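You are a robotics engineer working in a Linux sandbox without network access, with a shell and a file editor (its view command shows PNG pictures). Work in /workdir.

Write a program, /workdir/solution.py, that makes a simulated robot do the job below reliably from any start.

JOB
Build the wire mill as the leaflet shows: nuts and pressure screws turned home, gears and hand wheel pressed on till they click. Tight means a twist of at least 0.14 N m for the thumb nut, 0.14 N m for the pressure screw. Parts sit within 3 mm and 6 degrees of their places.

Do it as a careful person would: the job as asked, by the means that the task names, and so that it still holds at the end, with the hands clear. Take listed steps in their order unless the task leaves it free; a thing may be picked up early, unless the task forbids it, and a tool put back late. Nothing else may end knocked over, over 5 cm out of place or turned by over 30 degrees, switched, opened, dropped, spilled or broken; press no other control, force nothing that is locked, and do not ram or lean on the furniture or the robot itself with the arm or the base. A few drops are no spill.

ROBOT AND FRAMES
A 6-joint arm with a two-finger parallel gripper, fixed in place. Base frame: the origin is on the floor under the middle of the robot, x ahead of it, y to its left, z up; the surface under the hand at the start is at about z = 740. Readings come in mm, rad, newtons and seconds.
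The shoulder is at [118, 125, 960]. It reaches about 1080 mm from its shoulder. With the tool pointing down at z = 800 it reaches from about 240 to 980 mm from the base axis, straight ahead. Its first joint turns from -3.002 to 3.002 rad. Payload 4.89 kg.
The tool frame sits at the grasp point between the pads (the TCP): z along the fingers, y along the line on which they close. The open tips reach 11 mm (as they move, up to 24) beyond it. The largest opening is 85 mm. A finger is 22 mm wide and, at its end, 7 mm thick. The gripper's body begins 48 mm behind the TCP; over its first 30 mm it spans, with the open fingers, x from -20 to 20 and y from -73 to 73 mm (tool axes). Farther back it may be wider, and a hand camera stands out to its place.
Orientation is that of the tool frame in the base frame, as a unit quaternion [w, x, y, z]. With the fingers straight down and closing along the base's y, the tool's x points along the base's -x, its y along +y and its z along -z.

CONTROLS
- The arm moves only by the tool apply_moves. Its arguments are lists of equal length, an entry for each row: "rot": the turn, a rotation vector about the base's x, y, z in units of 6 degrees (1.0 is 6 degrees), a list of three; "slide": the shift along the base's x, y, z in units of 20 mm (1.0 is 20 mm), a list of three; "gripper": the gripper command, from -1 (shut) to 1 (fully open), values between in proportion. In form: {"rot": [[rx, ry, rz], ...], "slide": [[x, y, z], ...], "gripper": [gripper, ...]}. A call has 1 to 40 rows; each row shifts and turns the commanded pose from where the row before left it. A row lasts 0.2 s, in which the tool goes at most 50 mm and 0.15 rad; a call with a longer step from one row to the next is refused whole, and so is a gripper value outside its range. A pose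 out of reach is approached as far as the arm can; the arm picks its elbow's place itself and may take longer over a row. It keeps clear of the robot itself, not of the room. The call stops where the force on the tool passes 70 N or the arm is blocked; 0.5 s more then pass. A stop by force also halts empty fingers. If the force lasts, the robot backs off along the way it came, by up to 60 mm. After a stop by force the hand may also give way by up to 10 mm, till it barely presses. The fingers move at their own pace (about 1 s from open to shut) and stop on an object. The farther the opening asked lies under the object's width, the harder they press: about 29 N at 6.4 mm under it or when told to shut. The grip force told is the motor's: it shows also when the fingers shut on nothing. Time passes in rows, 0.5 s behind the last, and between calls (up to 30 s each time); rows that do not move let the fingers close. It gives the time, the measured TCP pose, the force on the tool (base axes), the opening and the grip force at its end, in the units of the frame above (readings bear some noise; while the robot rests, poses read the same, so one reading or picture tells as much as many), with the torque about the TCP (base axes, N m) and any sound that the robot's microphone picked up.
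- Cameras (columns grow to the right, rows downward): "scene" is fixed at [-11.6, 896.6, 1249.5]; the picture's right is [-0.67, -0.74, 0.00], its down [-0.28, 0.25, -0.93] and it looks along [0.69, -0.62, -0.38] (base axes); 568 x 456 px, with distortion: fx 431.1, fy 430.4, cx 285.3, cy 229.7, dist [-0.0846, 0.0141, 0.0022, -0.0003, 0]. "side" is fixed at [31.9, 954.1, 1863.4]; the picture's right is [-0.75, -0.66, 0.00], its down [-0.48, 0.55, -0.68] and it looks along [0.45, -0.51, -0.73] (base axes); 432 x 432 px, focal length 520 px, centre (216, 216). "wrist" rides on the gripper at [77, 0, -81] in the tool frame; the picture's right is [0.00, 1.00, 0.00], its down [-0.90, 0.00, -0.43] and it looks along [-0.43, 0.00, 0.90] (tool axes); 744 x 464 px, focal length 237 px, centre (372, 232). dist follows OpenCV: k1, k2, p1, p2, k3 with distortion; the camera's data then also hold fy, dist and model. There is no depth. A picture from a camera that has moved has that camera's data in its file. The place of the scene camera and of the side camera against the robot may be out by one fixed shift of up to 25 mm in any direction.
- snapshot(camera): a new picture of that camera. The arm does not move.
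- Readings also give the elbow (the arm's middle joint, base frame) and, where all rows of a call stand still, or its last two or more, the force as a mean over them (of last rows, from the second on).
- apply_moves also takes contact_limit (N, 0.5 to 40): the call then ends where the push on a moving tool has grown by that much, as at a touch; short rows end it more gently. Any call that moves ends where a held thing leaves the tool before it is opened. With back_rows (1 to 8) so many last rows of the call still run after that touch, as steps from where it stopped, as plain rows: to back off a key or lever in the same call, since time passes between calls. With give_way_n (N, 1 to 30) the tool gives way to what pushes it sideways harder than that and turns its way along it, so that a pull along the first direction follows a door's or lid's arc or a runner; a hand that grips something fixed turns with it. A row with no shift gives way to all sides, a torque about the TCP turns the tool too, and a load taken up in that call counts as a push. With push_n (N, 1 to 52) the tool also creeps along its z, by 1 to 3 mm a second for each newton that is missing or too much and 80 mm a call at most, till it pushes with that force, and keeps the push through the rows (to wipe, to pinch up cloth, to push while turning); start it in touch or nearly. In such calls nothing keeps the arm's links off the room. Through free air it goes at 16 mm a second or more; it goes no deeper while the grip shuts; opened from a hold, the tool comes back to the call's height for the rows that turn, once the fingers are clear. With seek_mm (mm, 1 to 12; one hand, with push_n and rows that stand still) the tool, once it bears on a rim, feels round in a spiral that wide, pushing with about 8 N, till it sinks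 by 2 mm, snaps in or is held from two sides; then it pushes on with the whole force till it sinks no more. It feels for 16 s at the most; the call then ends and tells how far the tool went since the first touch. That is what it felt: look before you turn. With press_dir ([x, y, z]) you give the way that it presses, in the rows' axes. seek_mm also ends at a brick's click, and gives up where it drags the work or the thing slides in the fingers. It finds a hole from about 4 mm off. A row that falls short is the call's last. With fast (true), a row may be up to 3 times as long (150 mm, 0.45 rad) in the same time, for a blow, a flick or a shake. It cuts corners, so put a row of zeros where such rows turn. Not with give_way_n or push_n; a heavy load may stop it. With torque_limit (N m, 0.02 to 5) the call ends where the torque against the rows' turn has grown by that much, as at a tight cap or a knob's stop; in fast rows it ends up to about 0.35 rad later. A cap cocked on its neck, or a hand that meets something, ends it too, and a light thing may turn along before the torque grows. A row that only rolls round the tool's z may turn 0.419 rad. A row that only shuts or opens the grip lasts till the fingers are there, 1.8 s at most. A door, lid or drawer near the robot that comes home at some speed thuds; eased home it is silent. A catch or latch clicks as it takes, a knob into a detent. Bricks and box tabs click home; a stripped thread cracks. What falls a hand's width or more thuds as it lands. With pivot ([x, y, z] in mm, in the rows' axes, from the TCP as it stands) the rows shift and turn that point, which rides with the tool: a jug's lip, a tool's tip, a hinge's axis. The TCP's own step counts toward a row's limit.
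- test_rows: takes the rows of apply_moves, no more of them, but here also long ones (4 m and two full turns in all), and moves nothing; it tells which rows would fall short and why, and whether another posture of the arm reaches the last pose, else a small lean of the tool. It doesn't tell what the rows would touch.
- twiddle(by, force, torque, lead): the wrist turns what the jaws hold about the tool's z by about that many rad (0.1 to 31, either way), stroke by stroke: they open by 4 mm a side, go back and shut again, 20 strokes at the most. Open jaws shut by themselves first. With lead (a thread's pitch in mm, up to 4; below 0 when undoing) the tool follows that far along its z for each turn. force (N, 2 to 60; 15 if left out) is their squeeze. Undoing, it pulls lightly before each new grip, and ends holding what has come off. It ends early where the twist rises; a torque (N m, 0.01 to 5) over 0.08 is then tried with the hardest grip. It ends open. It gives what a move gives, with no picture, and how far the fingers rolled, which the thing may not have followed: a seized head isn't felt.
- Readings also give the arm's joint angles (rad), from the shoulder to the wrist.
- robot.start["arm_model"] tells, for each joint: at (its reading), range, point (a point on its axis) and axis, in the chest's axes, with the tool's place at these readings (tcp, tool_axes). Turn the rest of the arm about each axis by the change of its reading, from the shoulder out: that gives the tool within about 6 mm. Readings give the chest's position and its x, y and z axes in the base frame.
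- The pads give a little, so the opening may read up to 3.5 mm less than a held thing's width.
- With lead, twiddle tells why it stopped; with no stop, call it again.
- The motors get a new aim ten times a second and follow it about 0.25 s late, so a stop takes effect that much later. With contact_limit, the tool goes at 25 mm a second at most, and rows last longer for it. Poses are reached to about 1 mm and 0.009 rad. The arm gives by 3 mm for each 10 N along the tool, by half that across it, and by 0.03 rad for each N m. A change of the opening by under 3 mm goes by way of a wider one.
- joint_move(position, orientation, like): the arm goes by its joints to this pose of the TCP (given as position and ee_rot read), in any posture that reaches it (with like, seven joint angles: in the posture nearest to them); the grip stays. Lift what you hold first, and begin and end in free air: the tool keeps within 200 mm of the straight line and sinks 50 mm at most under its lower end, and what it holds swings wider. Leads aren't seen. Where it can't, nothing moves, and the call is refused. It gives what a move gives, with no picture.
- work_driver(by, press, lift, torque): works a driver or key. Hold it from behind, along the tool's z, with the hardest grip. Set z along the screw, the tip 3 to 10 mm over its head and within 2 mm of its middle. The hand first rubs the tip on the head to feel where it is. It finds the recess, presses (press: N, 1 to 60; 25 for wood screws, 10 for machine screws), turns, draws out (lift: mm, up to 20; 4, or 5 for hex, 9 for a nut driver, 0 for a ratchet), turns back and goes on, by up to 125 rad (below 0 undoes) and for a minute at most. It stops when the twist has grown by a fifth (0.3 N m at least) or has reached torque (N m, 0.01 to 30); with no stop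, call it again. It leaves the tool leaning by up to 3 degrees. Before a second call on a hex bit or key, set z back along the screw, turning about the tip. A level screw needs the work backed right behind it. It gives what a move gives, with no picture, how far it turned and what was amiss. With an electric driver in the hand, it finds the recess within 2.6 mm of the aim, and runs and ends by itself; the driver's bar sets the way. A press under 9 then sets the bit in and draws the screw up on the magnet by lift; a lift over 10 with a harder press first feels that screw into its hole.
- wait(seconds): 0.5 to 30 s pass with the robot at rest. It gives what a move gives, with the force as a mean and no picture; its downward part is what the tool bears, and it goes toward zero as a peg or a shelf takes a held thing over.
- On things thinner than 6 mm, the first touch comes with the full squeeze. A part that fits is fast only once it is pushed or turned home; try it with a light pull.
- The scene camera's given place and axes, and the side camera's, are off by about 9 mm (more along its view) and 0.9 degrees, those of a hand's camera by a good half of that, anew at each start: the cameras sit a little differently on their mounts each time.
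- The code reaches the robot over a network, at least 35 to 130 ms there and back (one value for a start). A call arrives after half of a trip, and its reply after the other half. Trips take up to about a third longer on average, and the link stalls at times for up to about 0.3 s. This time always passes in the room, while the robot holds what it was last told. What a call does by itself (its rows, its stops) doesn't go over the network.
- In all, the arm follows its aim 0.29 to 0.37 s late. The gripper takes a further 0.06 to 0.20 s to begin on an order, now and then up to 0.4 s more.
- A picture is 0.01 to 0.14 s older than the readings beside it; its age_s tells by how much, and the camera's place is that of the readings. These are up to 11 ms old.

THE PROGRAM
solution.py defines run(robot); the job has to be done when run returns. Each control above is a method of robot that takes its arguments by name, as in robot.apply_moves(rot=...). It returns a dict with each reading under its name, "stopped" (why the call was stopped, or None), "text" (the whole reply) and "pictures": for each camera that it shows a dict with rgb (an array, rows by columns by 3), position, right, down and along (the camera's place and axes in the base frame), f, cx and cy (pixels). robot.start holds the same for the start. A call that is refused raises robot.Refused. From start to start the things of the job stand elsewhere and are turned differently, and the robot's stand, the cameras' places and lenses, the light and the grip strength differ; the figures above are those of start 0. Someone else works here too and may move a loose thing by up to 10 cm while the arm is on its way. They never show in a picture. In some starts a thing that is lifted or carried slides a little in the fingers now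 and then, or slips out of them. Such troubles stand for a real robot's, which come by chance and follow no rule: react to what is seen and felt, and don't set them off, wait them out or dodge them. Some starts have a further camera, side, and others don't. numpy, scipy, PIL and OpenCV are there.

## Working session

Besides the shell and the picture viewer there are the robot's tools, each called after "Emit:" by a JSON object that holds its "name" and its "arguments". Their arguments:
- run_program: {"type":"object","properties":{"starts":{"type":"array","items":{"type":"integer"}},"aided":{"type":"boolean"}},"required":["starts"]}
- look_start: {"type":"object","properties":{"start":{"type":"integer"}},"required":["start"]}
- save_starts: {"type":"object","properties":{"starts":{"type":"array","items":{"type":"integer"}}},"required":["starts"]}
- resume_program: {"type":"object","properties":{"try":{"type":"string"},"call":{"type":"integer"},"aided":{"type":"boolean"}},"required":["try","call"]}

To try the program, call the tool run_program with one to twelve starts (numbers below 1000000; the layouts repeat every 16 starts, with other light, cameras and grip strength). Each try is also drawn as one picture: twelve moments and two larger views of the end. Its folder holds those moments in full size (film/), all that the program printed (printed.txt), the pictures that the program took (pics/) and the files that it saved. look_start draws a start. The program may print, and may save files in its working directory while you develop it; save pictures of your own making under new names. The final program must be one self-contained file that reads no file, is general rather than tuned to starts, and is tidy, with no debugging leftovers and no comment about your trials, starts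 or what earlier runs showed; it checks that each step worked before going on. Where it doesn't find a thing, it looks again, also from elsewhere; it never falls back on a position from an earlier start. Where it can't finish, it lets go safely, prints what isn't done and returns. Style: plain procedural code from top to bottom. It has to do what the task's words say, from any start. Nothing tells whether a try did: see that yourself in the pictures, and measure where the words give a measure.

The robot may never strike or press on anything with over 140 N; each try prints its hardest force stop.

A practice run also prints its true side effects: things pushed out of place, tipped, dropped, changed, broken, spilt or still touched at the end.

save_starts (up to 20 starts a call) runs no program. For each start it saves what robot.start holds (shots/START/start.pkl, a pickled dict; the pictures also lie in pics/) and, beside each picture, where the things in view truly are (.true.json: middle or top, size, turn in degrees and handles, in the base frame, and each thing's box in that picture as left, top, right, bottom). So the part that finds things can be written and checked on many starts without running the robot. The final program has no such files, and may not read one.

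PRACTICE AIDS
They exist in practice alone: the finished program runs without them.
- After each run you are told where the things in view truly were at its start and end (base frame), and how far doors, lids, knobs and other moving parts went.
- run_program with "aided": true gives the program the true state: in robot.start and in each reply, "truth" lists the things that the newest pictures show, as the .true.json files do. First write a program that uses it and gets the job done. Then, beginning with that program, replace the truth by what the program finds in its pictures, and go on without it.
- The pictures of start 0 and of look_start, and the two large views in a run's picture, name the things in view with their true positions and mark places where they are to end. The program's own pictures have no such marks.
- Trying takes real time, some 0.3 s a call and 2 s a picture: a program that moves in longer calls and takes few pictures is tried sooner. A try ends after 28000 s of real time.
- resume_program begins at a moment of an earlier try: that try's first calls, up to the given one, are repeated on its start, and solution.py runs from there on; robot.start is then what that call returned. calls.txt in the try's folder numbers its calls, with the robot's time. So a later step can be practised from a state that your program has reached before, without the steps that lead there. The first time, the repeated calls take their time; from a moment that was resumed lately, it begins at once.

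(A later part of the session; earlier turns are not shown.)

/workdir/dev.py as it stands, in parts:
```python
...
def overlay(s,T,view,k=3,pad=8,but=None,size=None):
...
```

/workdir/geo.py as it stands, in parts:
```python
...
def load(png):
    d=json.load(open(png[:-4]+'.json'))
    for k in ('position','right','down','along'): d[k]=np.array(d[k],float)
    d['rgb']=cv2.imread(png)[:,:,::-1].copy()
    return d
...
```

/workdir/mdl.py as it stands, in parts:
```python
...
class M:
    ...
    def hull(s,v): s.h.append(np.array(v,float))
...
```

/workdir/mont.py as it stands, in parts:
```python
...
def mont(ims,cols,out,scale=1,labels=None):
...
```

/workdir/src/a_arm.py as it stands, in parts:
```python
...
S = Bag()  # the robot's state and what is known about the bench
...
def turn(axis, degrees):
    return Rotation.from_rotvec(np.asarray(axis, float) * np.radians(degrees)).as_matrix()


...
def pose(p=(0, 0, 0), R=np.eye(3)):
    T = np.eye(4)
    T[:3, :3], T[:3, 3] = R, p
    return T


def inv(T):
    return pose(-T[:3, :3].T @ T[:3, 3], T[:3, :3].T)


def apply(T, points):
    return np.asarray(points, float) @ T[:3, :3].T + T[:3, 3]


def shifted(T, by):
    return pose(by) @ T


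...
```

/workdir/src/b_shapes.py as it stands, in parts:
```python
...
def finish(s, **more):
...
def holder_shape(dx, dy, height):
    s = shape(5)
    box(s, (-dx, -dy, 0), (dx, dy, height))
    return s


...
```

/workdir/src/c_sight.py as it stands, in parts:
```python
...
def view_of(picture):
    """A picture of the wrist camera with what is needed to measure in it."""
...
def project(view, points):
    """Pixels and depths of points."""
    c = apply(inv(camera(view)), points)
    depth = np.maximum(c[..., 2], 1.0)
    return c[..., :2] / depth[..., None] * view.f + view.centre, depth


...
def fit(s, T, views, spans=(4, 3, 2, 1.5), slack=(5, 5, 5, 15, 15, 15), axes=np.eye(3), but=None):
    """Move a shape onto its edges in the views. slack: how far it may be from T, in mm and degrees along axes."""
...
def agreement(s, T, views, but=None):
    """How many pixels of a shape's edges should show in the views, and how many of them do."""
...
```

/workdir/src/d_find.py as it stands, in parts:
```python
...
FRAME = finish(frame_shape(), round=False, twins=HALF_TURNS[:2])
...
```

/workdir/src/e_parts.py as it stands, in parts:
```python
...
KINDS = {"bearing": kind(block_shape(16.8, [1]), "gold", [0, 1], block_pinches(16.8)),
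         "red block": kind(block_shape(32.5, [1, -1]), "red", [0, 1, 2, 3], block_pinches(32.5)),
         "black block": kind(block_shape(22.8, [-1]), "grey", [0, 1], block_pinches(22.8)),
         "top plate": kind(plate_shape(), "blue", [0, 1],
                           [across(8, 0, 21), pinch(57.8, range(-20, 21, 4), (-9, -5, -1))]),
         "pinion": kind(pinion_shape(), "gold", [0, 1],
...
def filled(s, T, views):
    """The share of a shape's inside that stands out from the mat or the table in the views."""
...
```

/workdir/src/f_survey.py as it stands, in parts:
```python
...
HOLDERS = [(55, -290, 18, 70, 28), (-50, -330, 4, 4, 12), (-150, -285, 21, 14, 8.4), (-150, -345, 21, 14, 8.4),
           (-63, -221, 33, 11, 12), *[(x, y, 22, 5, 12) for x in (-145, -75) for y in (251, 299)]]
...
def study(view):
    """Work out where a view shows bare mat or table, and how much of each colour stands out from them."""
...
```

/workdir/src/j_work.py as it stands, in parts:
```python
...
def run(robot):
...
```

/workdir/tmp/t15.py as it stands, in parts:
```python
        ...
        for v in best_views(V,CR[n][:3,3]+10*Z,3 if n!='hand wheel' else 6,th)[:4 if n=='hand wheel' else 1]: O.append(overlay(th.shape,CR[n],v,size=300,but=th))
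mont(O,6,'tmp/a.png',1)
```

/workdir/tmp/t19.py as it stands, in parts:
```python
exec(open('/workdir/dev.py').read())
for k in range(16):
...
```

```bash
cd /workdir && echo ==10; awk '/STEP 10 /{f=1} /STEP 11/{f=0} f' runs/014_start10/log.txt | grep -v 'stroke\|there\|cpu' | cut -c1-200 | head -30; grep -B3 -A3 blocked runs/014_start10/replies.txt | cut -c1-330; echo ==9;  awk '/STEP 10 /{f=1} /STEP 12/{f=0} f' runs/014_start9/log.txt | grep  'plan\|TROU\|FAIL\|grip\|confirm\|find\|deep\|enter\|sought' | cut -c1-150 | head -40
```

```text
==10
 493.4 #266 p48 STEP 10 thumb nut
 493.4 #266 p48 plan thumb nut False 13.60 28.60 1.24 0.00 0.00 0.00 <[-205.8,303.1,-1.1] z[0.0,-1.0,0.0] x[1.0,0.0,-0.0]>
 498.3 #268 p49 confirm thumb nut 0.23 0.96 1.87 <[-206.1,303.7,-1.1] z[-0.1,-1.0,0.0] x[1.0,-0.1,0.0]>
      err [3.4,-3.3,-0.3] tilt 90
 508.4 #274 p52 find thumb nut 0.40 0.64 <[-213.2,306.9,-1.0] z[1.0,0.01,0.0] x[0.0,-0.08,1.0]>
 508.4 #274 p52 plan thumb nut False 22 29 3.31 3.83 30.00 60.00 <[-213.2,306.9,-1.0] z[1.0,0.01,0.0] x[-0.01,1.0,0.0]>
 520.3 #276 p53 confirm thumb nut 0.46 0.97 1.39 <[-212.4,306.4,-1.0] z[1.0,0.05,-0.0] x[-0.05,1.0,-0.0]>
      err [-2.9,-0.6,-0.3] tilt 90
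 525.6 #280 p53 gripped thumb nut 22 20.80 [-0.06,0.22,0.1]
 531.2 #283 p54 inhand thumb nut [0.41,0.47,0.37,0.42] [[-0.1,0.1,-0.3,0.2,1.1,-0.0] [-4.5,0.1,8.4,-8.4,-16.3,6.6] [-3.2,0.0,6.2,5.7,12.7,-2.6] [-2.8,0.0,7.1,7.2,21.4,-2.7]] <[-87.4,126.2,23.6] z[0.28
      err [5.2,0.3,-11.7] tilt 180
 533.6 #284 p54 TROUBLE the arm did not get through: stopped in row 4: the arm was blocked (forearm on something outside); the commanded pose is now the measured one
 537.9 #286 p55 inhand thumb nut [0.32,0.39,0.38,0.45] [[0.1,-0.0,0.3,0.0,-1.2,-0.0] [-4.4,0.1,7.8,-0.1,1.4,0.0] [-3.7,0.2,6.7,0.2,-4.1,-0.2] [1.7,0.5,-4.0,-8.6,15.4,0.8]] <[-211.5,307.2,22.2] z[0.96,
      err [-7.0,-0.8,-4.1] tilt 107
 543.6 #290 p55 plan thumb nut False 22 37 1.61 0.00 0.00 0.00 <[-212.4,306.4,-1.0] z[1.0,0.05,-0.0] x[-0.05,1.0,-0.0]>
 547.2 #292 p56 confirm thumb nut 0.11 0.42 1.25 <[-213.5,306.7,-1.0] z[1.0,0.06,-0.0] x[-0.06,1.0,-0.0]>
      err [-10.0,7.7,-0.3] tilt 90
 557.5 #298 p59 find thumb nut 0.42 0.53 <[-207.6,299.0,-1.0] z[1.0,0.06,-0.0] x[0.0,-0.02,1.0]>
 557.5 #298 p59 plan thumb nut False 22 37 2.09 0.00 0.00 0.00 <[-207.6,299.0,-1.0] z[1.0,0.06,-0.0] x[-0.06,1.0,0.0]>
 564.4 #300 p60 confirm thumb nut 0.29 1.00 1.45 <[-206.8,299.2,-1.0] z[0.99,0.11,-0.0] x[-0.11,0.99,0.0]>
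      err [-3.3,0.2,-0.2] tilt 90
 573.1 #306 p63 find thumb nut 0.44 0.54 <[-207.7,299.0,-1.0] z[1.0,0.08,-0.0] x[0.0,-0.04,1.0]>
 573.1 #306 p63 plan thumb nut False 22 37 2.09 0.00 0.00 0.00 <[-207.7,299.0,-1.0] z[1.0,0.08,-0.0] x[-0.08,1.0,0.0]>
 579.9 #308 p64 confirm thumb nut 0.32 1.00 0.38 <[-207.4,299.2,-1.0] z[1.0,0.08,-0.0] x[-0.08,1.0,0.0]>
      err [-3.9,0.2,-0.2] tilt 90
 585.5 #312 p64 gripped thumb nut 22 21.60 [-0.45,0.15,0.16]
 589.6 #315 p65 inhand thumb nut [0.28,0.31,0.33,0.32] [[-0.5,0.0,0.1,0.1,-1.2,-0.0] [-6.3,-0.0,6.0,-2.4,17.8,-0.4] [-3.7,-0.1,4.1,-0.0,0.7,0.1] [-4.1,-0.1,4.0,0.2,-2.1,-0.0]] <[-87.4,130.9,25.9] z[1.
      err [-0.8,-0.1,-4.3] tilt 90
 595.5 #319 p65 plan thumb nut False 13.60 28.60 1.03 0.00 0.00 0.00 <[-90.0,130.0,10.8] z[1.0,-0.0,0.0] x[0.0,1.0,0.0]>
 600.4 #321 p66 confirm thumb nut 0.27 0.94 1.29 <[-89.2,130.1,10.8] z[1.0,0.04,-0.0] x[-0.04,1.0,-0.0]>
#280 525.6 apply_moves 1  p[-199.8,307.1,17.2] F[-0.1,0.7,-0.7] T[0.02,-0.0,-0.01] gap 20.8 27.3 mean force: [0.04, -0.03, -0.02]
#281 527.0 apply_moves 3  p[-198.8,307.7,39.6] F[-0.3,-0.4,-0.4] T[-0.0,-0.01,0.02] gap 20.8 27.1 
#282 531.2 apply_moves 17  p[-110.7,126.3,44.2] F[0.6,-0.9,-0.9] T[-0.03,-0.05,0.0] gap 20.8 27.2 
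#284 533.6 apply_moves 4  p[-123.4,129.3,48.1] F[0.6,-0.2,0.1] T[-0.01,-0.01,0.0] gap 20.8 26.9 the forearm leant on something, up to 43 N | stops so far: 1 | stopped in row 4: the arm was blocked (forearm on something outside); the commanded pose is now the measured one
#285 537.9 apply_moves 17  p[-200.6,304.3,46.5] F[-0.1,-0.2,-0.4] T[-0.02,-0.01,0.02] gap 20.8 26.9 stops so far: 1
#287 539.7 apply_moves 3  p[-193.5,299.9,29.5] F[-1.5,0.6,6.1] T[-0.05,0.07,-0.03] gap 20.8 26.9 stops so far: 1
#288 541.0 apply_moves 10 {'contact_limit': 3} p[-194.5,299.6,28.4] F[-0.7,0.2,-0.9] T[-0.04,-0.01,-0.03] gap 20.8 26.6 stops so far: 1 | stopped in row 4: the force on the tool changed by as much as was asked; the commanded pose now lies on the row's line, as far along as the tool got
==9
 626.5 #292 p47 plan thumb nut False 22 37 1.92 0.00 0.00 0.00 <[121.4,130.8,-1.0] z[0.96,0.28,0.0] x[-0.28,0.96,0.0]>
 632.1 #294 p48 confirm thumb nut 0.55 0.99 0.69 <[121.4,131.2,-1.0] z[0.95,0.31,0.0] x[-0.31,0.95,0.0]>
 637.1 #297 p48 gripped thumb nut 22 21.10 [0.41,-0.38,0.19]
 646.7 #304 p49 plan thumb nut False 13.60 28.60 1.03 0.00 0.00 0.00 <[50.0,160.0,10.8] z[0.87,0.5,0.0] x[-0.5,0.87,0.0]>
 651.5 #306 p50 confirm thumb nut 0.57 1.00 1.86 <[49.1,161.5,10.8] z[0.86,0.51,0.0] x[-0.51,0.86,-0.0]>
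 656.2 #309 p50 gripped thumb nut 13.60 14.10 [0.18,-0.01,0.46]
 665.8 #316 p51 plan thumb nut False 13.60 28.60 0.90 0.00 0.00 0.00 <[50.0,160.0,10.8] z[0.87,0.5,0.0] x[-0.5,0.87,0.0]>
 668.3 #318 p52 confirm thumb nut 0.46 1.00 0.20 <[49.9,160.1,10.8] z[0.87,0.5,-0.0] x[-0.5,0.87,0.0]>
 676.1 #324 p52 gripped thumb nut 13.60 14.10 [-0.56,-0.25,-0.04]
 685.8 #331 p53 plan thumb nut False 13.60 28.60 0.90 0.00 0.00 0.00 <[50.0,160.0,10.8] z[0.87,0.5,0.0] x[-0.5,0.87,0.0]>
 688.4 #333 p54 confirm thumb nut 0.59 1.00 1.99 <[51.7,159.2,10.8] z[0.86,0.51,0.0] x[-0.51,0.86,0.0]>
 693.9 #337 p54 gripped thumb nut 13.60 14.00 [-0.35,-0.34,0.06]
 702.9 #344 p55 plan thumb nut False 13.60 28.60 0.90 0.00 0.00 0.00 <[50.0,160.0,10.8] z[0.87,0.5,0.0] x[-0.5,0.87,0.0]>
 705.4 #346 p56 confirm thumb nut 0.46 1.00 1.11 <[50.8,160.7,10.8] z[0.87,0.5,-0.0] x[-0.5,0.87,-0.0]>
 713.1 #352 p56 gripped thumb nut 13.60 14.10 [-0.57,0.31,0.05]
 722.0 #359 p57 plan thumb nut False 13.60 28.60 0.90 0.00 0.00 0.00 <[50.0,160.0,10.8] z[0.87,0.5,0.0] x[-0.5,0.87,0.0]>
 724.1 #361 p58 confirm thumb nut 0.51 1.00 2.33 <[52.1,160.8,10.8] z[0.87,0.49,-0.0] x[-0.49,0.87,-0.0]>
 731.0 #366 p58 gripped thumb nut 13.60 14.10 [0.43,0.01,0.56]
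 740.4 #373 p59 plan thumb nut False 13.60 28.60 0.90 0.00 0.00 0.00 <[50.0,160.0,10.8] z[0.87,0.5,0.0] x[-0.5,0.87,0.0]>
 742.9 #375 p60 confirm thumb nut 0.48 1.00 1.17 <[49.9,159.1,10.8] z[0.85,0.52,0.0] x[-0.52,0.85,-0.0]>
 748.6 #379 p60 gripped thumb nut 13.60 13.90 [0.34,-0.31,-0.04]
 757.7 #386 p61 plan thumb nut False 13.60 28.60 0.90 0.00 0.00 0.00 <[50.0,160.0,10.8] z[0.87,0.5,0.0] x[-0.5,0.87,0.0]>
 760.3 #388 p62 confirm thumb nut 0.50 1.00 2.49 <[52.4,159.5,10.8] z[0.86,0.51,0.0] x[-0.51,0.86,0.0]>
 765.3 #391 p62 gripped thumb nut 13.60 13.90 [-0.09,-0.2,0.46]
 774.4 #398 p63 plan thumb nut False 13.60 28.60 0.90 0.00 0.00 0.00 <[50.0,160.0,10.8] z[0.87,0.5,0.0] x[-0.5,0.87,0.0]>
 776.7 #400 p64 confirm thumb nut 0.47 1.00 0.64 <[50.5,159.8,10.8] z[0.87,0.49,0.0] x[-0.49,0.87,-0.0]>
 784.4 #406 p64 gripped thumb nut 13.60 14.30 [-0.17,-0.24,-0.04]
 793.0 #413 p65 plan thumb nut False 13.60 28.60 0.91 0.00 0.00 0.00 <[50.0,160.0,10.8] z[0.87,0.5,0.0] x[-0.5,0.87,0.0]>
 795.9 #415 p66 confirm thumb nut 0.53 1.00 3.03 <[50.1,157.1,10.8] z[0.87,0.49,0.0] x[-0.49,0.87,-0.0]>
 803.0 #421 p69 find thumb nut 0.56 0.72 <[49.8,157.2,11.0] z[0.87,0.49,0.0] x[-0.03,0.06,1.0]>
 803.0 #421 p69 plan thumb nut False 13.60 28.60 0.98 0.00 0.00 0.00 <[49.8,157.2,11.0] z[0.87,0.49,0.0] x[-0.49,0.87,0.0]>
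 806.8 #423 p70 confirm thumb nut 0.53 1.00 0.75 <[50.3,156.8,11.0] z[0.88,0.48,-0.0] x[-0.48,0.88,0.0]>
 816.3 #429 p70 gripped thumb nut 13.60 14.00 [-0.1,-0.7,-1.8]
 825.9 #436 p71 plan thumb nut False 13.60 28.60 0.90 0.00 0.00 0.00 <[40.0,130.0,10.8] z[0.87,0.5,0.0] x[-0.5,0.87,0.0]>
 828.3 #438 p72 confirm thumb nut 0.53 1.00 0.76 <[39.4,130.4,10.8] z[0.87,0.5,-0.0] x[-0.5,0.87,-0.0]>
 833.0 #441 p72 gripped thumb nut 13.60 14.00 [-0.29,-0.22,-0.14]
 842.3 #448 p73 plan thumb nut False 13.60 28.60 0.91 0.00 0.00 0.00 <[40.0,130.0,10.8] z[0.87,0.5,0.0] x[-0.5,0.87,0.0]>
 845.1 #450 p74 confirm thumb nut 0.51 1.00 0.71 <[40.5,130.1,10.8] z[0.86,0.51,-0.0] x[-0.51,0.86,0.0]>
 851.7 #455 p74 gripped thumb nut 13.60 13.70 [-0.66,0.09,0.06]
 861.0 #462 p75 plan thumb nut False 13.60 28.60 0.90 0.00 0.00 0.00 <[40.0,130.0,10.8] z[0.87,0.5,0.0] x[-0.5,0.87,0.0]>
```

```bash
cd /workdir && echo ==9;  awk '/STEP 11 /{f=1} /STEP 12/{f=0} f' runs/014_start9/log.txt | grep -v 'there\|cpu\|press ' | cut -c1-210 | head -24; sed -n '/^#50[5-9] \|^#51[0-9] /p' runs/014_start9/replies.txt | sed 's/T\[[^]]*\]//' | cut -c1-200; echo ==4; awk '/STEP 11 /{f=1} f' runs/014_start4/log.txt | grep 'STEP\|plan\|confirm\|find\|there pressure\|entered\|deep\|sought\|twiddle' | cut -c1-150 | head -48
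```

```text
==9
 908.3 #499 p83 STEP 11 white gear
 908.3 #499 p83 plan white gear True 32 50 2.63 5.00 0.00 0.00 <[-150.0,-345.0,15.6] z[0.0,-1.0,0.0] x[1.0,0.0,0.0]>
 913.8 #501 p84 confirm white gear 0.41 1.00 0.22 <[-150.1,-344.9,15.6] z[-0.0,-1.0,-0.0] x[1.0,-0.0,-0.0]>
      err [-0.18,0.09,0.74] tilt 90
 921.8 #507 p84 gripped white gear 32 30.80 [-0.53,-0.32,-0.05]
 926.4 #510 p85 inhand white gear [0.25,0.21,0.52,0.24] [[0.27,-0.03,0.28,0.04,-0.33,-0.04] [-4.0,-0.0,4.5,0.4,-9.0,-0.1] [-3.5,0.0,13.0,-0.9,-28.7,0.1] [-1.3,-0.0,2.7,-0.3,0.6,-0.1]] <[-1.2,-88.8,72.7] z[-0.01
      err [0.3,-4.0,-12.2] tilt 90
 930.8 #513 p85 entered True 18.01 [0.3,-1.8,-0.3]
 940.7 #514 p85 sought 1.98 [0.2,-6.7,0.6]
 993.2 #550 p86 seated white gear [[0.31 115.75 [0.26,0.33,0.36]] [0.31 115.04 [0.3,1.1,-0.3]]]
      true 
#505 919.2 apply_moves 1  p[-150.6,-349.7,33.3] F[0.85,-0.0,-0.2]  gap 50.5 0.1 
#506 920.2 apply_moves 1  p[-149.8,-348.5,34.4] F[-0.99,0.14,-0.2]  gap 50.5 0.0 
#507 921.8 apply_moves 1  p[-149.6,-348.6,35.0] F[0.4,0.6,1.3]  gap 30.8 28.8 mean force: [-0.15, -0.11, 0.76]
#508 923.1 apply_moves 3  p[-149.2,-347.9,59.4] F[-0.14,0.42,0.5]  gap 30.8 28.7 
#509 926.4 apply_moves 12  p[-1.2,-88.8,104.5] F[-0.14,0.0,-0.8]  gap 30.8 28.9 
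#511 928.2 apply_moves 4  p[1.8,-106.1,110.6] F[-0.28,-0.14,-0.2]  gap 30.8 28.7 
#512 929.6 apply_moves 3  p[-0.0,-94.7,111.8] F[-0.2,-2.8,0.2]  gap 30.8 28.6 
#513 930.8 apply_moves 5 {'contact_limit': 4} p[0.1,-94.7,112.1] F[0.3,-1.8,-0.3]  gap 30.8 28.9 stopped in row 3: the force on the tool changed by as much as was asked; the commanded pose now lies on
#514 940.7 apply_moves 3 {'push_n': 8, 'seek_mm': 3, 'press_dir': [-0.71, 0.71, 0.0]} p[-0.8,-77.9,121.7] F[0.1,-1.6,-0.8]  gap 30.8 28.8 mean force: [4.87, -4.58, 0.59] | the tool went since the firs
#515 941.9 apply_moves 1  p[-0.8,-77.6,121.7] F[0.21,0.92,-0.0]  gap 39.2 0.1 mean force: [0.25, -0.09, 0.02]
#516 943.4 apply_moves 4  p[0.5,-98.4,160.6] F[-0.14,0.99,-0.3]  gap 39.2 0.1 heard: thud, thud
#517 949.3 apply_moves 25  p[-2.2,-98.6,147.1] F[-0.2,-1.1,-0.2]  gap 13.8 0.1 
#518 950.9 apply_moves 4  p[1.3,-94.2,103.7] F[0.78,0.64,-0.2]  gap 13.8 0.1 
#519 951.9 apply_moves 1  p[-0.7,-91.4,105.8] F[0.71,-0.28,0.5]  gap 13.8 0.1 
==4
 621.5 #304 p53 STEP 11 white gear
 621.5 #304 p53 plan white gear True 32 50 2.66 5.00 0.00 0.00 <[-150.0,-345.0,15.6] z[0.0,-1.0,0.0] x[1.0,0.0,0.0]>
 625.2 #306 p54 confirm white gear 0.36 1.00 0.11 <[-150.1,-345.0,15.6] z[0.0,-1.0,0.0] x[1.0,0.0,-0.0]>
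 642.1 #318 p55 entered False 8.75 [0.6,0.3,-0.0]
 643.2 #319 p55 deep False 5.34 5.00 [0.4,0.6,-0.5]
 690.9 #353 p55 STEP 12 black gear
 690.9 #353 p55 plan black gear True 32 50 3.00 10.00 22.50 22.50 <[-150.0,-285.0,15.6] z[0.0,-1.0,0.0] x[1.0,0.0,0.0]>
 694.6 #355 p56 confirm black gear 0.30 1.00 1.44 <[-149.7,-283.6,15.6] z[0.0,-1.0,0.0] x[1.0,0.0,0.0]>
 709.8 #365 p57 entered False 13.13 [1.5,-2.9,-0.7]
 710.8 #366 p57 deep False 9.30 10.00 [1.8,0.6,-1.6]
 757.5 #399 p57 STEP 13 hand wheel
 757.5 #399 p57 plan hand wheel True 72 85 1.19 0.00 7.50 7.50 <[-63.4,-221.0,36.0] z[0.0,-1.0,0.0] x[1.0,0.0,0.0]>
 760.8 #401 p58 confirm hand wheel 0.39 1.00 2.18 <[-62.9,-223.0,36.0] z[-0.0,-1.0,-0.0] x[1.0,-0.0,0.0]>
 760.8 #401 p58 there pressure screw 1 0.21 0.54 0.87 283.51
 760.8 #401 p58 there pressure screw 1 0.16 1.00 0.53 512.49
 775.2 #411 p59 entered False 11.84 [0.2,-0.0,-0.3]
 777.0 #412 p59 deep True 2.36 0.00 [0.4,-1.7,-0.8]
 823.9 #446 p59 STEP 14 pressure screw
 823.9 #446 p59 plan pressure screw True 50 68 0.97 0.00 0.00 0.00 <[-12.2,-160.3,40.2] z[-0.0,0.0,1.0] x[1.0,-0.08,0.0]>
 827.5 #448 p60 confirm pressure screw 0.28 0.93 3.66 <[-11.5,-156.7,40.2] z[-0.0,0.0,1.0] x[1.0,-0.08,0.0]>
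 835.0 #454 p63 there pressure screw 2 0.19 0.90 1.84 453.69
 835.0 #454 p63 find pressure screw 0.26 0.83 <[-4.4,-104.7,25.3] z[-0.08,0.84,0.54] x[-0.1,-0.55,0.83]>
 835.0 #454 p63 plan pressure screw True 50 68 1.10 0.00 0.00 0.00 <[80.0,-262.2,40.2] z[-0.0,-0.0,1.0] x[1.0,0.01,0.0]>
 840.0 #456 p64 confirm pressure screw 0.06 0.21 1.82 <[80.4,-260.4,40.2] z[-0.0,-0.0,1.0] x[1.0,0.01,0.0]>
 847.4 #462 p67 find pressure screw 0.26 0.76 <[81.0,-257.5,39.2] z[-0.08,-0.06,0.99] x[0.99,-0.1,0.08]>
 847.4 #462 p67 plan pressure screw True 50 68 1.41 0.00 5.76 0.00 <[81.0,-257.5,39.2] z[-0.08,-0.06,0.99] x[0.55,-0.83,0.0]>
 853.1 #464 p68 confirm pressure screw 0.25 0.62 0.48 <[81.2,-257.0,39.2] z[-0.08,-0.06,0.99] x[0.55,-0.83,-0.0]>
 871.5 #478 p69 entered True 12.18 [-0.6,-0.4,-2.4]
 888.9 #479 p69 sought 4.98 [0.3,1.9,6.0]
 890.3 #480 p69 entered True 4.98 [-0.8,0.4,0.7]
 891.2 #481 p69 deep False 4.88 0.00 [-1.8,-0.7,7.5]
 922.5 #490 p69 twiddle 13.60 it turns too hard, or the strokes slip, at about 0.20 N m
 949.1 #496 p69 twiddle 11.31 it turns too hard, or the strokes slip, at about 0.23 N m
 981.8 #505 p69 twiddle 41.39 the twist at the wrist rose to the torque asked for
 985.1 #508 p70 STEP 15 pressure screw
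1038.2 #548 p85 STEP 16 pinion
1038.2 #548 p85 plan pinion False 30 48 2.56 0.00 14.44 6.30 <[-65.2,-431.8,1.9] z[-0.07,-0.96,-0.28] x[-0.97,0.0,0.23]>
1044.6 #550 p86 confirm pinion 0.41 0.99 0.97 <[-64.7,-431.7,1.9] z[-0.08,-0.96,-0.28] x[-0.97,0.02,0.23]>
1062.6 #562 p87 plan pinion False 56 74 4.10 0.00 53.70 52.50 <[-100.0,-130.0,13.8] z[0.48,-0.83,-0.28] x[-0.87,-0.5,0.0]>
1068.2 #564 p88 confirm pinion 0.30 0.88 0.81 <[-99.7,-130.0,13.8] z[0.49,-0.82,-0.28] x[-0.86,-0.51,-0.0]>
1068.2 #564 p88 there pressure screw 1 0.25 0.66 1.49 395.71
1081.3 #573 p91 there pressure screw 3 0.05 0.48 0.49 848.24
1081.3 #573 p91 find pinion 0.39 0.82 <[-101.2,-127.0,12.1] z[0.49,-0.85,-0.2] x[-0.82,-0.53,0.22]>
1081.3 #573 p91 find pressure screw 0.33 0.68 <[-24.9,-113.9,25.4] z[-0.81,0.23,0.54] x[0.49,-0.26,0.83]>
1081.3 #573 p91 plan pinion False 30 40 3.95 0.00 28.49 21.30 <[-101.2,-127.0,12.1] z[0.49,-0.85,-0.2] x[-0.82,-0.53,0.22]>
1089.1 #575 p92 confirm pinion 0.41 0.97 0.57 <[-101.5,-127.0,12.1] z[0.48,-0.85,-0.2] x[-0.83,-0.52,0.22]>
1089.1 #575 p92 there pressure screw 1 0.30 0.77 0.54 401.75
1105.7 #587 p93 plan pinion False 30 48 1.63 0.00 1.20 1.20 <[-120.0,-110.0,13.8] z[0.48,-0.83,-0.28] x[-0.87,-0.5,0.0]>
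```

```bash
cd /workdir && cat >> dev.py <<'E'
def replay(run,n):
    """restore S from the dev log at picture n of a run and return its view"""
    d=f'/workdir/runs/{run}'; s=pickle.load(open(f'{d}/st/p{n}.pkl','rb')); S.mill,S.mount,S.tool,S.gap,S.hold=s['mill'],s['mount'],s['tool'],s['gap'],s['hold']
    hs=iter(HOLDERS); S.things=[]; S.truth=s['truth']; S.heldname=s['held']
    for nm,T,b in s['things']:
        sh={'frame':FRAME,'leaflet':LF}.get(nm) or (HS[len([t for t in S.things if t.name=='holder'])] if nm=='holder' else KINDS[nm])
        S.things.append(Bag(name=nm,shape=sh,pose=T,built=b,fixed=nm in('frame','leaflet','holder')))
        if nm=='leaflet': S.leaflet=S.things[-1]
    S.grey=s.get('grey',getattr(S,'grey',None))
    return view_of(geo.load(sorted(glob.glob(d+'/pics/*_wrist.png'),key=lambda f:int(f.split('/')[-1].split('_')[0]))[n]))
HS=[finish(holder_shape(*h[2:])) for h in HOLDERS]
def crop(v,p,half=60,k=3):
    u,w=project(v,np.array(p,float))[0].astype(int); im=cv2.getRectSubPix(v.rgb,(2*half,2*half),(float(u),float(w)))
    return cv2.resize(im[::-1,::-1,::-1],None,fx=k,fy=k,interpolation=cv2.INTER_CUBIC)
E
ls runs/014_start9/pics | head -5; cat mont.py; cat > tmp/t21.py <<'E'
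exec(open('/workdir/dev.py').read())
O=[];L=[]
for run,n in(('014_start9',85),('014_start0',57),('014_start0',59),('014_start0',62),('014_start10',54),('014_start4',69),('014_start0',47),('014_start0',18)):
    v=replay(run,n); T=S.tool@S.hold; O.append(crop(v,T[:3,3],65,2.4)); L.append(f'{run[9:]} {S.heldname}')
mont(O,4,'tmp/a.png',1,L)
E
python tmp/t21.py
```

```text
000_scene.json
000_scene.png
000_side.json
000_side.png
000_wrist.json
import cv2,numpy as np,sys
def mont(ims,cols,out,scale=1,labels=None):
    ims=[cv2.resize(i,None,fx=scale,fy=scale,interpolation=cv2.INTER_CUBIC if scale>1 else cv2.INTER_AREA) if scale!=1 else i.copy() for i in ims]
    h=max(i.shape[0] for i in ims); w=max(i.shape[1] for i in ims)
    rows=(len(ims)+cols-1)//cols
    M=np.zeros((rows*h,cols*w,3),np.uint8)
    for k,i in enumerate(ims):
        M[k//cols*h:k//cols*h+i.shape[0],k%cols*w:k%cols*w+i.shape[1]]=i
        if labels: cv2.putText(M,str(labels[k]),(k%cols*w+3,k//cols*h+14),0,0.45,(0,255,255),1)
    cv2.imwrite(out,M)
```

View /workdir/tmp/a.png

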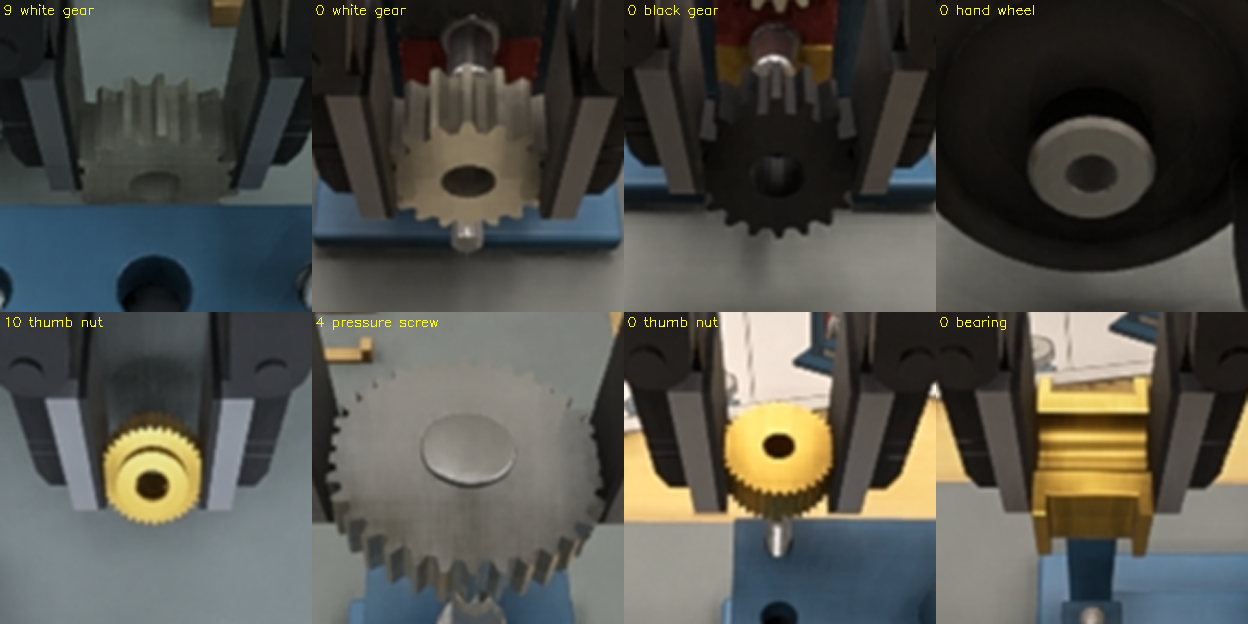

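```bash
cd /workdir && cat > tmp/t22.py <<'E'
exec(open('/workdir/dev.py').read())
import re
def true_centre(name,c):
    w=name.split(); th=[(apply(inv(S.mill),t['centre']),t) for t in S.truth if t['name'].split()[-1]==w[-1] and (w[-1] not in('block','gear','roll') or t['name'].split()[0]==w[0])]
    return min(th,key=lambda e:np.linalg.norm(e[0]-c)) if th else (c*np.nan,{'tilt':-1})
for d in sorted(glob.glob(f'runs/{sys.argv[1]}_start*')):
    out=[]; n=0
    for l in open(d+'/log.txt'):
        w=l.split()
        if len(w)>3 and w[3]=='inhand':
            s=pickle.load(open(f'{d}/st/{w[2]}.pkl','rb')); S.mill=s['mill']; S.truth=s['truth']; k=KINDS[s['held']]; T=s['tool']@s['hold']; c=apply(T,(k.hull.min(0)+k.hull.max(0))/2)
            p,t=true_centre(s['held'],c); e=(p-c)@s['tool'][:3,:3]; n+=1
            if 2<np.linalg.norm(e)<30 and float(w[0])<700: out.append(f"{w[2]} {s['held']} {e.round(1)} t{t['tilt']}")
    print(d[5:],n,'; '.join(out))
E
python tmp/t22.py '01[34]'; grep -h -B4 -A1 'slipped out' runs/014_start[02]/log.txt | cut -c1-160;  grep -h -B3 -A1 'left the\|leaves\|no longer' runs/014_start*/replies.txt | sed 's/T\[[^]]*\]//' | cut -c1-250 | head -20
```

```text
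013_start1 11 
013_start7 12 
014_start0 28 p26 grooved roll [-0.1 -0.1  3.7] t90
014_start10 22 p54 thumb nut [ 3.   0.4 -2. ] t180; p55 thumb nut [ 7.6 -0.4 -9.5] t107; p65 thumb nut [-4.6 -0.  -0.3] t90
014_start2 37 
014_start4 28 
014_start5 20 
014_start9 35 
 482.1 #261 p48 plan thumb nut False 22 37 3.51 3.09 52.50 37.50 <[-207.6,8.3,-1.0] z[-1.0,-0.01,0.0] x[0.01,-1.0,0.0]>
 486.8 #263 p49 confirm thumb nut 0.53 1.00 1.29 <[-208.3,9.3,-1.0] z[-1.0,-0.01,0.0] x[0.01,-1.0,0.0]>
      err [-0.56,0.32,0.1] tilt 90
 492.4 #267 p49 gripped thumb nut 22 20.50 [0.35,0.05,0.4]
 497.8 #269 p49 TROUBLE the thumb nut slipped out of the fingers
 507.7 #277 p52 find thumb nut 0.73 0.38 <[-137.6,12.4,6.8] z[-0.0,0.0,1.0] x[1.0,0.07,0.0]>
--
      err [-0.3,-1.2,0.5] tilt 90
 663.5 #349 p52 there hand wheel 1 0.58 0.74 2.07 269.17
 663.5 #349 p52 there pinion 1 0.62 1.00 0.79 225.52
 671.0 #355 p52 gripped black gear 32 30.70 [-0.11,-0.46,0.38]
 674.8 #357 p52 TROUBLE the black gear slipped out of the fingers
 684.2 #365 p55 there hand wheel 2 0.58 0.97 1.61 972.39
#266 490.9 apply_moves 1  p[-226.2,9.3,13.4] F[0.2,-0.5,-0.1]  gap 37.4 0.0 
#267 492.4 apply_moves 1  p[-226.1,9.3,13.3] F[-0.2,0.7,-0.1]  gap 20.5 28.8 mean force: [-0.23, -0.15, 0.05]
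#268 493.7 apply_moves 3  p[-225.6,8.4,36.2] F[-0.5,-0.3,-1.3]  gap 20.5 28.7 
#269 497.8 apply_moves 25  p[-159.5,-1.4,107.2] F[0.1,-0.5,-0.1]  gap 0.0 21.1 stopped in row 17: the held thing left the tool; the commanded pose is now the measured one
#270 499.1 apply_moves 1  p[-159.8,-1.4,107.1] F[0.0,0.1,1.1]  gap 30.1 0.1 mean force: [-0.04, -0.02, -0.1]
--
#354 669.6 apply_moves 1  p[-150.6,-292.7,36.1] F[-0.6,-0.1,-0.3]  gap 50.0 0.0 
#355 671.0 apply_moves 1  p[-150.5,-292.7,36.3] F[-0.7,0.1,0.9]  gap 30.7 37.2 mean force: [0.24, -0.03, 0.5]
#356 672.4 apply_moves 3  p[-151.2,-292.4,60.1] F[1.6,0.6,-1.5]  gap 30.7 36.6 
#357 674.8 apply_moves 10  p[-16.2,-132.9,109.5] F[0.8,0.5,-0.4]  gap 0.0 30.0 stopped in row 10: the held thing left the tool; the commanded pose is now the measured one
#358 676.3 apply_moves 1  p[-16.3,-134.9,109.3] F[-0.3,-0.5,0.3]  gap 29.8 0.0 mean force: [-0.05, 0.14, 0.03]
```

```bash
cd /workdir && awk '/STEP 14 /{f=1} f' runs/014_start0/log.txt | grep 'plan\|confirm\|gripped\|err' | cut -c1-140 | awk 'NR<=12 || NR>=48' | head -44; grep -h 'confirm pressure\|there pressure' runs/014_start*/log.txt | awk '$1<900 {printf "%s/%s ", substr($4,1,1), ($4=="there"?$8:$7)}'
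```

```text
 827.9 #468 p62 plan pressure screw True 50 68 0.96 0.00 0.00 0.00 <[-151.7,-206.0,40.2] z[-0.0,0.0,1.0] x[1.0,-0.06,0.0]>
 833.9 #470 p63 confirm pressure screw 0.28 0.97 3.76 <[-151.7,-202.3,40.2] z[-0.0,0.0,1.0] x[1.0,-0.06,0.0]>
      err [-235.0,-10.1,0.4] tilt 0
 841.1 #476 p66 plan pressure screw True 50 68 0.99 0.00 0.00 0.00 <[-151.3,-201.5,40.2] z[-0.0,0.0,1.0] x[1.0,0.09,0.0]>
 847.6 #478 p67 confirm pressure screw 0.15 0.23 0.54 <[-151.6,-202.0,40.2] z[-0.0,0.0,1.0] x[1.0,0.09,0.0]>
      err [-234.8,-9.9,0.4] tilt 0
 854.7 #484 p70 plan pressure screw True 50 68 0.99 0.00 0.00 0.00 <[-151.4,-202.1,40.2] z[-0.0,-0.0,1.0] x[1.0,-0.07,0.0]>
 860.4 #486 p71 confirm pressure screw 0.31 0.96 0.35 <[-151.6,-201.8,40.2] z[-0.0,-0.0,1.0] x[1.0,-0.07,0.0]>
      err [-234.9,-9.6,0.4] tilt 0
 866.4 #490 p71 gripped pressure screw 50 50.70 [-0.4,0.28,0.22]
      err [-82.7,234.7,132.5] tilt 0
      err [-86.5,244.9,129.2] tilt 0
      err [136.3,77.3,-0.4] tilt 58
1184.7 #644 p109 plan pressure screw False 50 60 4.16 0.00 45.00 45.00 <[209.5,-100.0,14.8] z[-0.92,-0.38,0.0] x[0.38,-0.92,0.0]>
1191.8 #646 p110 confirm pressure screw 0.16 1.00 0.04 <[209.5,-100.0,14.8] z[-0.92,-0.38,0.0] x[0.38,-0.92,0.0]>
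      err [137.9,90.5,-0.1] tilt 58
1199.4 #652 p113 plan pressure screw False 50 68 1.61 0.00 8.96 0.00 <[197.0,-62.3,15.9] z[-0.98,-0.15,-0.16] x[0.15,-0.99,0.0]>
1204.6 #654 p114 confirm pressure screw 0.13 1.00 2.34 <[198.5,-61.8,15.9] z[-0.98,-0.12,-0.16] x[0.12,-0.99,0.0]>
      err [127.8,124.4,3.7] tilt 58
1211.8 #660 p117 plan pressure screw False 50 68 2.37 0.00 44.28 52.50 <[208.8,-125.7,14.3] z[-0.98,-0.14,-0.12] x[0.14,-0.99,0.0]>
1218.3 #662 p118 confirm pressure screw 0.13 1.00 2.35 <[211.1,-126.1,14.3] z[-0.98,-0.14,-0.12] x[0.14,-0.99,0.0]>
      err [140.4,60.4,1.4] tilt 58
1226.4 #668 p121 plan pressure screw False 50 68 2.21 0.00 35.42 60.00 <[205.4,-101.7,13.5] z[-0.99,-0.14,-0.09] x[0.14,-0.99,0.0]>
1231.5 #670 p122 confirm pressure screw 0.13 1.00 3.39 <[204.5,-101.0,13.5] z[-0.98,-0.2,-0.09] x[0.2,-0.98,-0.0]>
      err [133.7,86.5,0.2] tilt 58
1239.4 #676 p125 plan pressure screw False 50 60 3.26 0.00 35.93 60.00 <[194.9,-40.9,13.4] z[-0.95,-0.28,-0.1] x[0.28,-0.96,0.0]>
1244.7 #678 p126 confirm pressure screw 0.15 1.00 1.62 <[195.2,-40.6,13.4] z[-0.97,-0.24,-0.1] x[0.24,-0.97,-0.0]>
      err [124.3,147.6,0.2] tilt 58
1252.3 #684 p129 plan pressure screw False 50 60 3.07 0.00 31.90 60.00 <[206.7,-98.6,18.6] z[-1.0,0.08,-0.03] x[-0.08,-1.0,0.0]>
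1257.3 #686 p130 confirm pressure screw 0.16 1.00 2.55 <[206.3,-98.2,18.6] z[-1.0,0.03,-0.03] x[-0.03,-1.0,0.0]>
      err [135.9,85.4,4.3] tilt 58
1264.8 #692 p133 plan pressure screw False 50 60 2.44 0.00 37.45 60.00 <[199.1,-69.2,16.0] z[-0.97,-0.2,-0.13] x[0.21,-0.98,0.0]>
1269.4 #694 p134 confirm pressure screw 0.07 1.00 0.63 <[199.0,-68.6,16.0] z[-0.97,-0.19,-0.13] x[0.2,-0.98,-0.0]>
      err [128.2,118.8,3.3] tilt 58
1277.2 #700 p137 plan pressure screw False 50 68 1.91 0.00 15.45 7.50 <[193.7,-34.5,14.8] z[-0.98,-0.16,-0.14] x[0.16,-0.99,0.0]>
1281.3 #702 p138 confirm pressure screw 0.19 1.00 2.63 <[194.2,-36.8,14.8] z[-0.98,-0.15,-0.14] x[0.15,-0.99,-0.0]>
      err [123.5,149.9,2.2] tilt 58
1288.5 #708 p141 plan pressure screw False 50 68 2.42 0.00 36.71 60.00 <[205.4,-101.0,13.2] z[-0.99,-0.11,-0.12] x[0.12,-0.99,0.0]>
1293.8 #710 p142 confirm pressure screw 0.13 1.00 3.15 <[204.8,-100.6,13.2] z[-0.98,-0.18,-0.12] x[0.18,-0.98,-0.0]>
      err [134.1,86.6,0.3] tilt 58
1301.6 #716 p145 plan pressure screw False 50 60 5.95 0.00 58.18 37.50 <[199.0,-43.1,14.8] z[-1.0,-0.06,-0.0] x[0.06,-1.0,0.0]>
1311.5 #718 p146 confirm pressure screw 0.17 1.00 2.87 <[198.9,-42.4,14.8] z[-0.99,-0.11,0.0] x[0.11,-0.99,0.0]>
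      err [128.5,143.6,-0.1] tilt 58
1321.3 #724 p149 plan pressure screw False 50 68 2.34 0.00 43.49 52.50 <[207.7,-114.1,13.2] z[-0.98,-0.16,-0.1] x[0.16,-0.99,0.0]>
t/0.29 t/0.17 t/0.20 t/0.34 t/0.30 t/0.22 t/0.32 t/0.23 t/0.24 c/0.28 c/0.15 c/0.31 t/0.38 t/0.21 t/0.31 t/0.42 t/0.34 c/0.28 t/0.34 t/0.21 t/0.16 c/0.28 t/0.19 c/0.06 c/0.25 t/0.39 t/0.19 t/0.44 
```

```bash
cd /workdir && cat > tmp/t23.py <<'E'
exec(open('/workdir/dev.py').read())
O=[];L=[]
for run,n,p in(('014_start0',63,(-151.7,-202.3,40.2)),('014_start0',67,(-151.6,-202,40.2)),('014_start4',64,(80.4,-260.4,40.2)),('014_start4',68,(81.2,-257,39.2))):
    v=replay(run,n); O.append(crop(v,p,80,1.95)); L.append(f'{run[9:]} p{n}')
for run,n,p in(('014_start0',110,(209,-100,15)),('014_start10',49,(-206,303,0)),('014_start10',60,(-206,300,0)),('014_start4',88,(-100,-130,14))):
    v=replay(run,n); O.append(crop(v,p,80,1.95)); L.append(f'{run[9:]} p{n}')
mont(O,4,'tmp/a.png',1,L)
E
python tmp/t23.py
```

```text
(no output)
```

View /workdir/tmp/a.png

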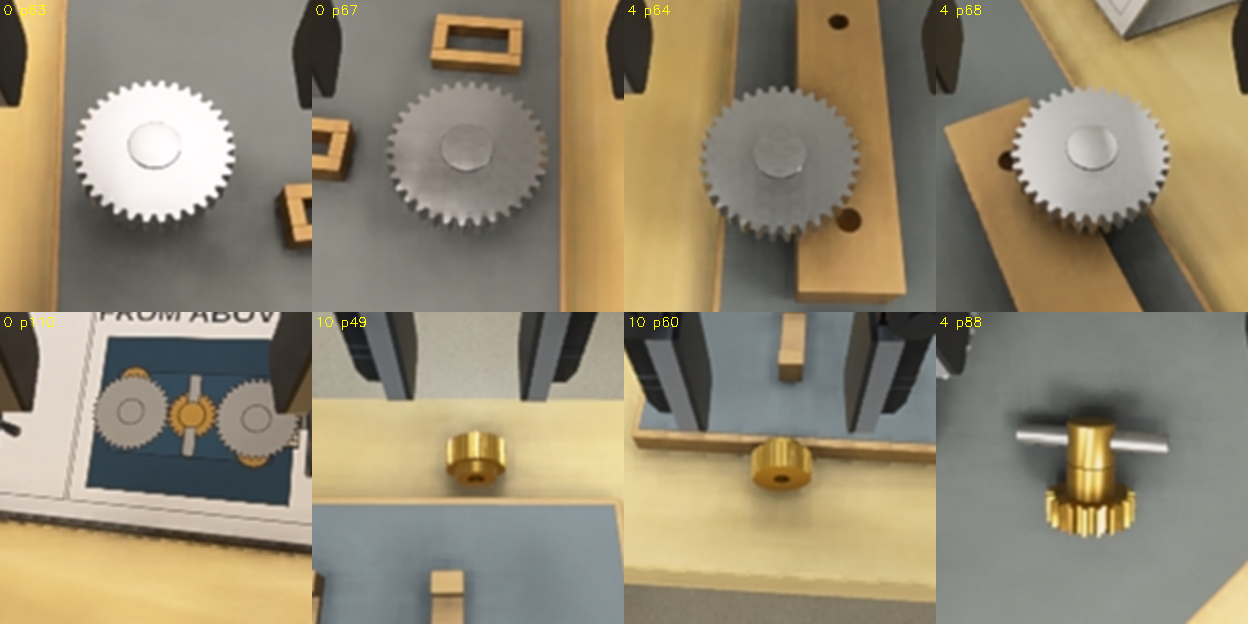

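```bash
cd /workdir && cat > tmp/t24.py <<'E'
exec(open('/workdir/dev.py').read())
s=KINDS['thumb nut']; O=[];L=[]
FL=pose(3.8*Z,turn(X,180))
for run,ns in(('014_start10',[49]),('014_start10',[50,51,52]),('014_start10',[53]),('014_start10',[57,58,59]),('014_start10',[60]),('014_start10',[64])):
    V=[replay(run,n) for n in ns]; S.things=[t for t in S.things if t.name!='thumb nut']
    c=[apply(inv(S.mill),t['centre']) for t in S.truth if t['name']=='thumb nut']; c=min(c,key=lambda p:np.linalg.norm(p-(-207,303,0)))
    out=f'{ns} {c.round(1)}'
    for T in (pose(c,turn(Y,-90)),pose(c,turn(Y,-90))@FL):
        T=fit(s,T,V,(3,2,1.5),(1,1,.1,.1,.1,10)); due,found=agreement(s,T,V); out+=f' | {due:.0f} {found/due:.2f} {T[:3,3].round(1)}'
        O.append(overlay(s,T,V[-1],size=200)); L.append(str(ns[-1]))
    print(out)
mont(O,6,'tmp/a.png',1,L)
E
python tmp/t24.py
```

```text
[49] [-209.5  307.    -0.8] | 210 0.63 [-208.7  306.6   -0.8] | 171 0.53 [-212.5  306.6   -0.8]
[50, 51, 52] [-209.5  307.    -0.8] | 458 0.52 [-209.1  306.9   -0.8] | 522 0.43 [-213.3  306.9   -0.8]
[53] [-209.5  307.    -0.8] | 256 0.50 [-208.6  306.4   -0.8] | 166 0.56 [-212.1  306.5   -0.8]
[57, 58, 59] [-203.5  299.    -0.8] | 444 0.53 [-203.5  299.2   -0.8] | 517 0.44 [-207.6  299.    -0.8]
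[60] [-203.5  299.    -0.8] | 171 0.68 [-203.6  299.4   -0.8] | 211 0.40 [-207.5  299.2   -0.8]
[64] [-203.5  299.    -0.8] | 173 0.65 [-203.7  299.4   -0.8] | 212 0.35 [-206.4  299.3   -0.8]
```

View /workdir/tmp/a.png

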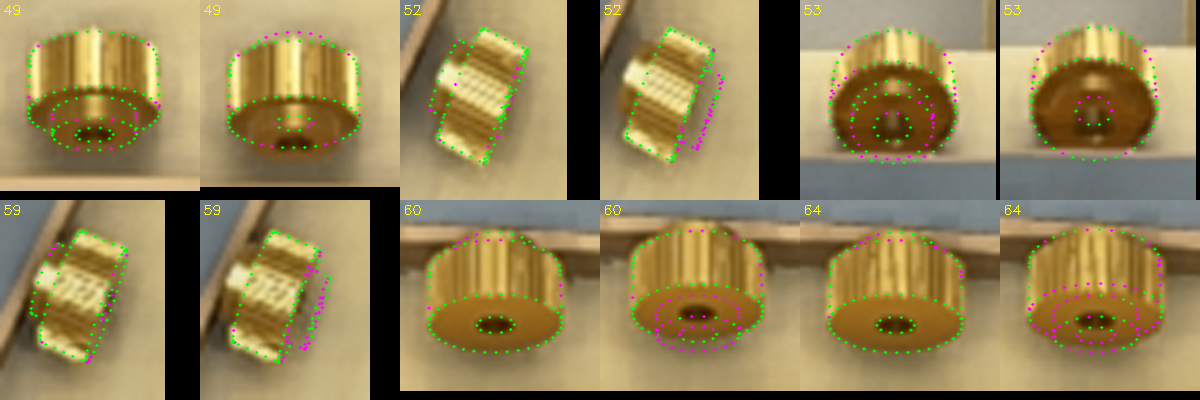

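```bash
cd /workdir && cat > tmp/t25.py <<'E'
exec(open('/workdir/dev.py').read())
import collections
rng=np.random.default_rng(0); R=collections.defaultdict(lambda:[[],[],[]]); S.grey=np.array([4.7,0,0])
for d in sorted(glob.glob('runs/01[34]_start*')):
    for l in open(d+'/log.txt'):
        w=l.split()
        if len(w)>3 and w[3]=='confirm' and float(w[0])<900:
            name=' '.join(x for x in w[4:6] if x[0].isalpha()); v=replay(d[5:],int(w[2][1:])); study(v); s=KINDS[name]
            p=np.array(json.loads(l[l.index('<')+1:l.index(']')+1])); th=min([t for t in S.things if t.name==name and t.pose is not None],key=lambda t:np.linalg.norm(t.pose[:3,3]-p))
            def raw(T):
                T=fit(s,T,[v],(4,3,2,1.5),(1.5,1.5,1e-3,1e-3,1e-3,4),but=th); due,found=agreement(s,T,[v],th); return found/(due+40),filled(s,T,[v])
            R[name][0].append(raw(th.pose))
            for j,r in((1,7),(2,2.2*s.radius)):
                for _ in range(2): R[name][j].append(raw(shifted(th.pose,r*turn(Z,rng.uniform(0,360))[:,0])))
for n,(a,b,c) in R.items():
    a,b,c=map(np.array,(a,b,c)); print(f'{n:15}',len(a),'pos',np.percentile(a[:,0],[0,10,50]).round(2),'fill',np.percentile(a[:,1],[0,10,50]).round(2),'| 7mm',np.percentile(b[:,0],[50,90,100]).round(2),'| away',np.percentile(c[:,0],[50,90,100]).round(2),np.percentile(c[:,1],[50,90]).round(2))
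E
python tmp/t25.py
```

```text
bearing         22 pos [0.59 0.66 0.71] fill [0.72 0.96 1.  ] | 7mm [0.31 0.42 0.45] | away [0.06 0.14 0.2 ] [0.11 0.29]
grooved roll    8 pos [0.56 0.58 0.63] fill [0.38 0.43 0.5 ] | 7mm [0.28 0.36 0.39] | away [0.02 0.08 0.12] [0.78 1.  ]
red block       19 pos [0.61 0.68 0.71] fill [1. 1. 1.] | 7mm [0.3  0.41 0.43] | away [0.06 0.12 0.19] [0.11 0.52]
plain roll      8 pos [0.56 0.58 0.62] fill [0.6  0.66 0.72] | 7mm [0.24 0.29 0.35] | away [0.05 0.08 0.1 ] [0.2  0.88]
black block     17 pos [0.64 0.64 0.69] fill [0.26 0.27 0.84] | 7mm [0.25 0.34 0.36] | away [0.04 0.09 0.12] [0.1  0.32]
top plate       8 pos [0.81 0.81 0.83] fill [0.95 0.97 1.  ] | 7mm [0.26 0.39 0.42] | away [0.03 0.06 0.13] [0.11 0.19]
thumb nut       37 pos [0.17 0.31 0.53] fill [0.42 0.98 1.  ] | 7mm [0.19 0.3  0.48] | away [0.06 0.12 0.17] [0.1  0.19]
white gear      4 pos [0.39 0.4  0.4 ] fill [1. 1. 1.] | 7mm [0.21 0.24 0.28] | away [0.11 0.23 0.25] [0.15 0.17]
black gear      5 pos [0.32 0.32 0.33] fill [0.68 0.8  0.98] | 7mm [0.17 0.23 0.38] | away [0.08 0.13 0.17] [0.12 0.16]
hand wheel      3 pos [0.39 0.39 0.41] fill [0.96 0.97 1.  ] | 7mm [0.21 0.26 0.31] | away [0.06 0.12 0.15] [0.14 0.39]
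pressure screw  7 pos [0.16 0.23 0.28] fill [0.21 0.22 0.93] | 7mm [0.11 0.24 0.32] | away [0.04 0.07 0.11] [0.1  0.28]
```

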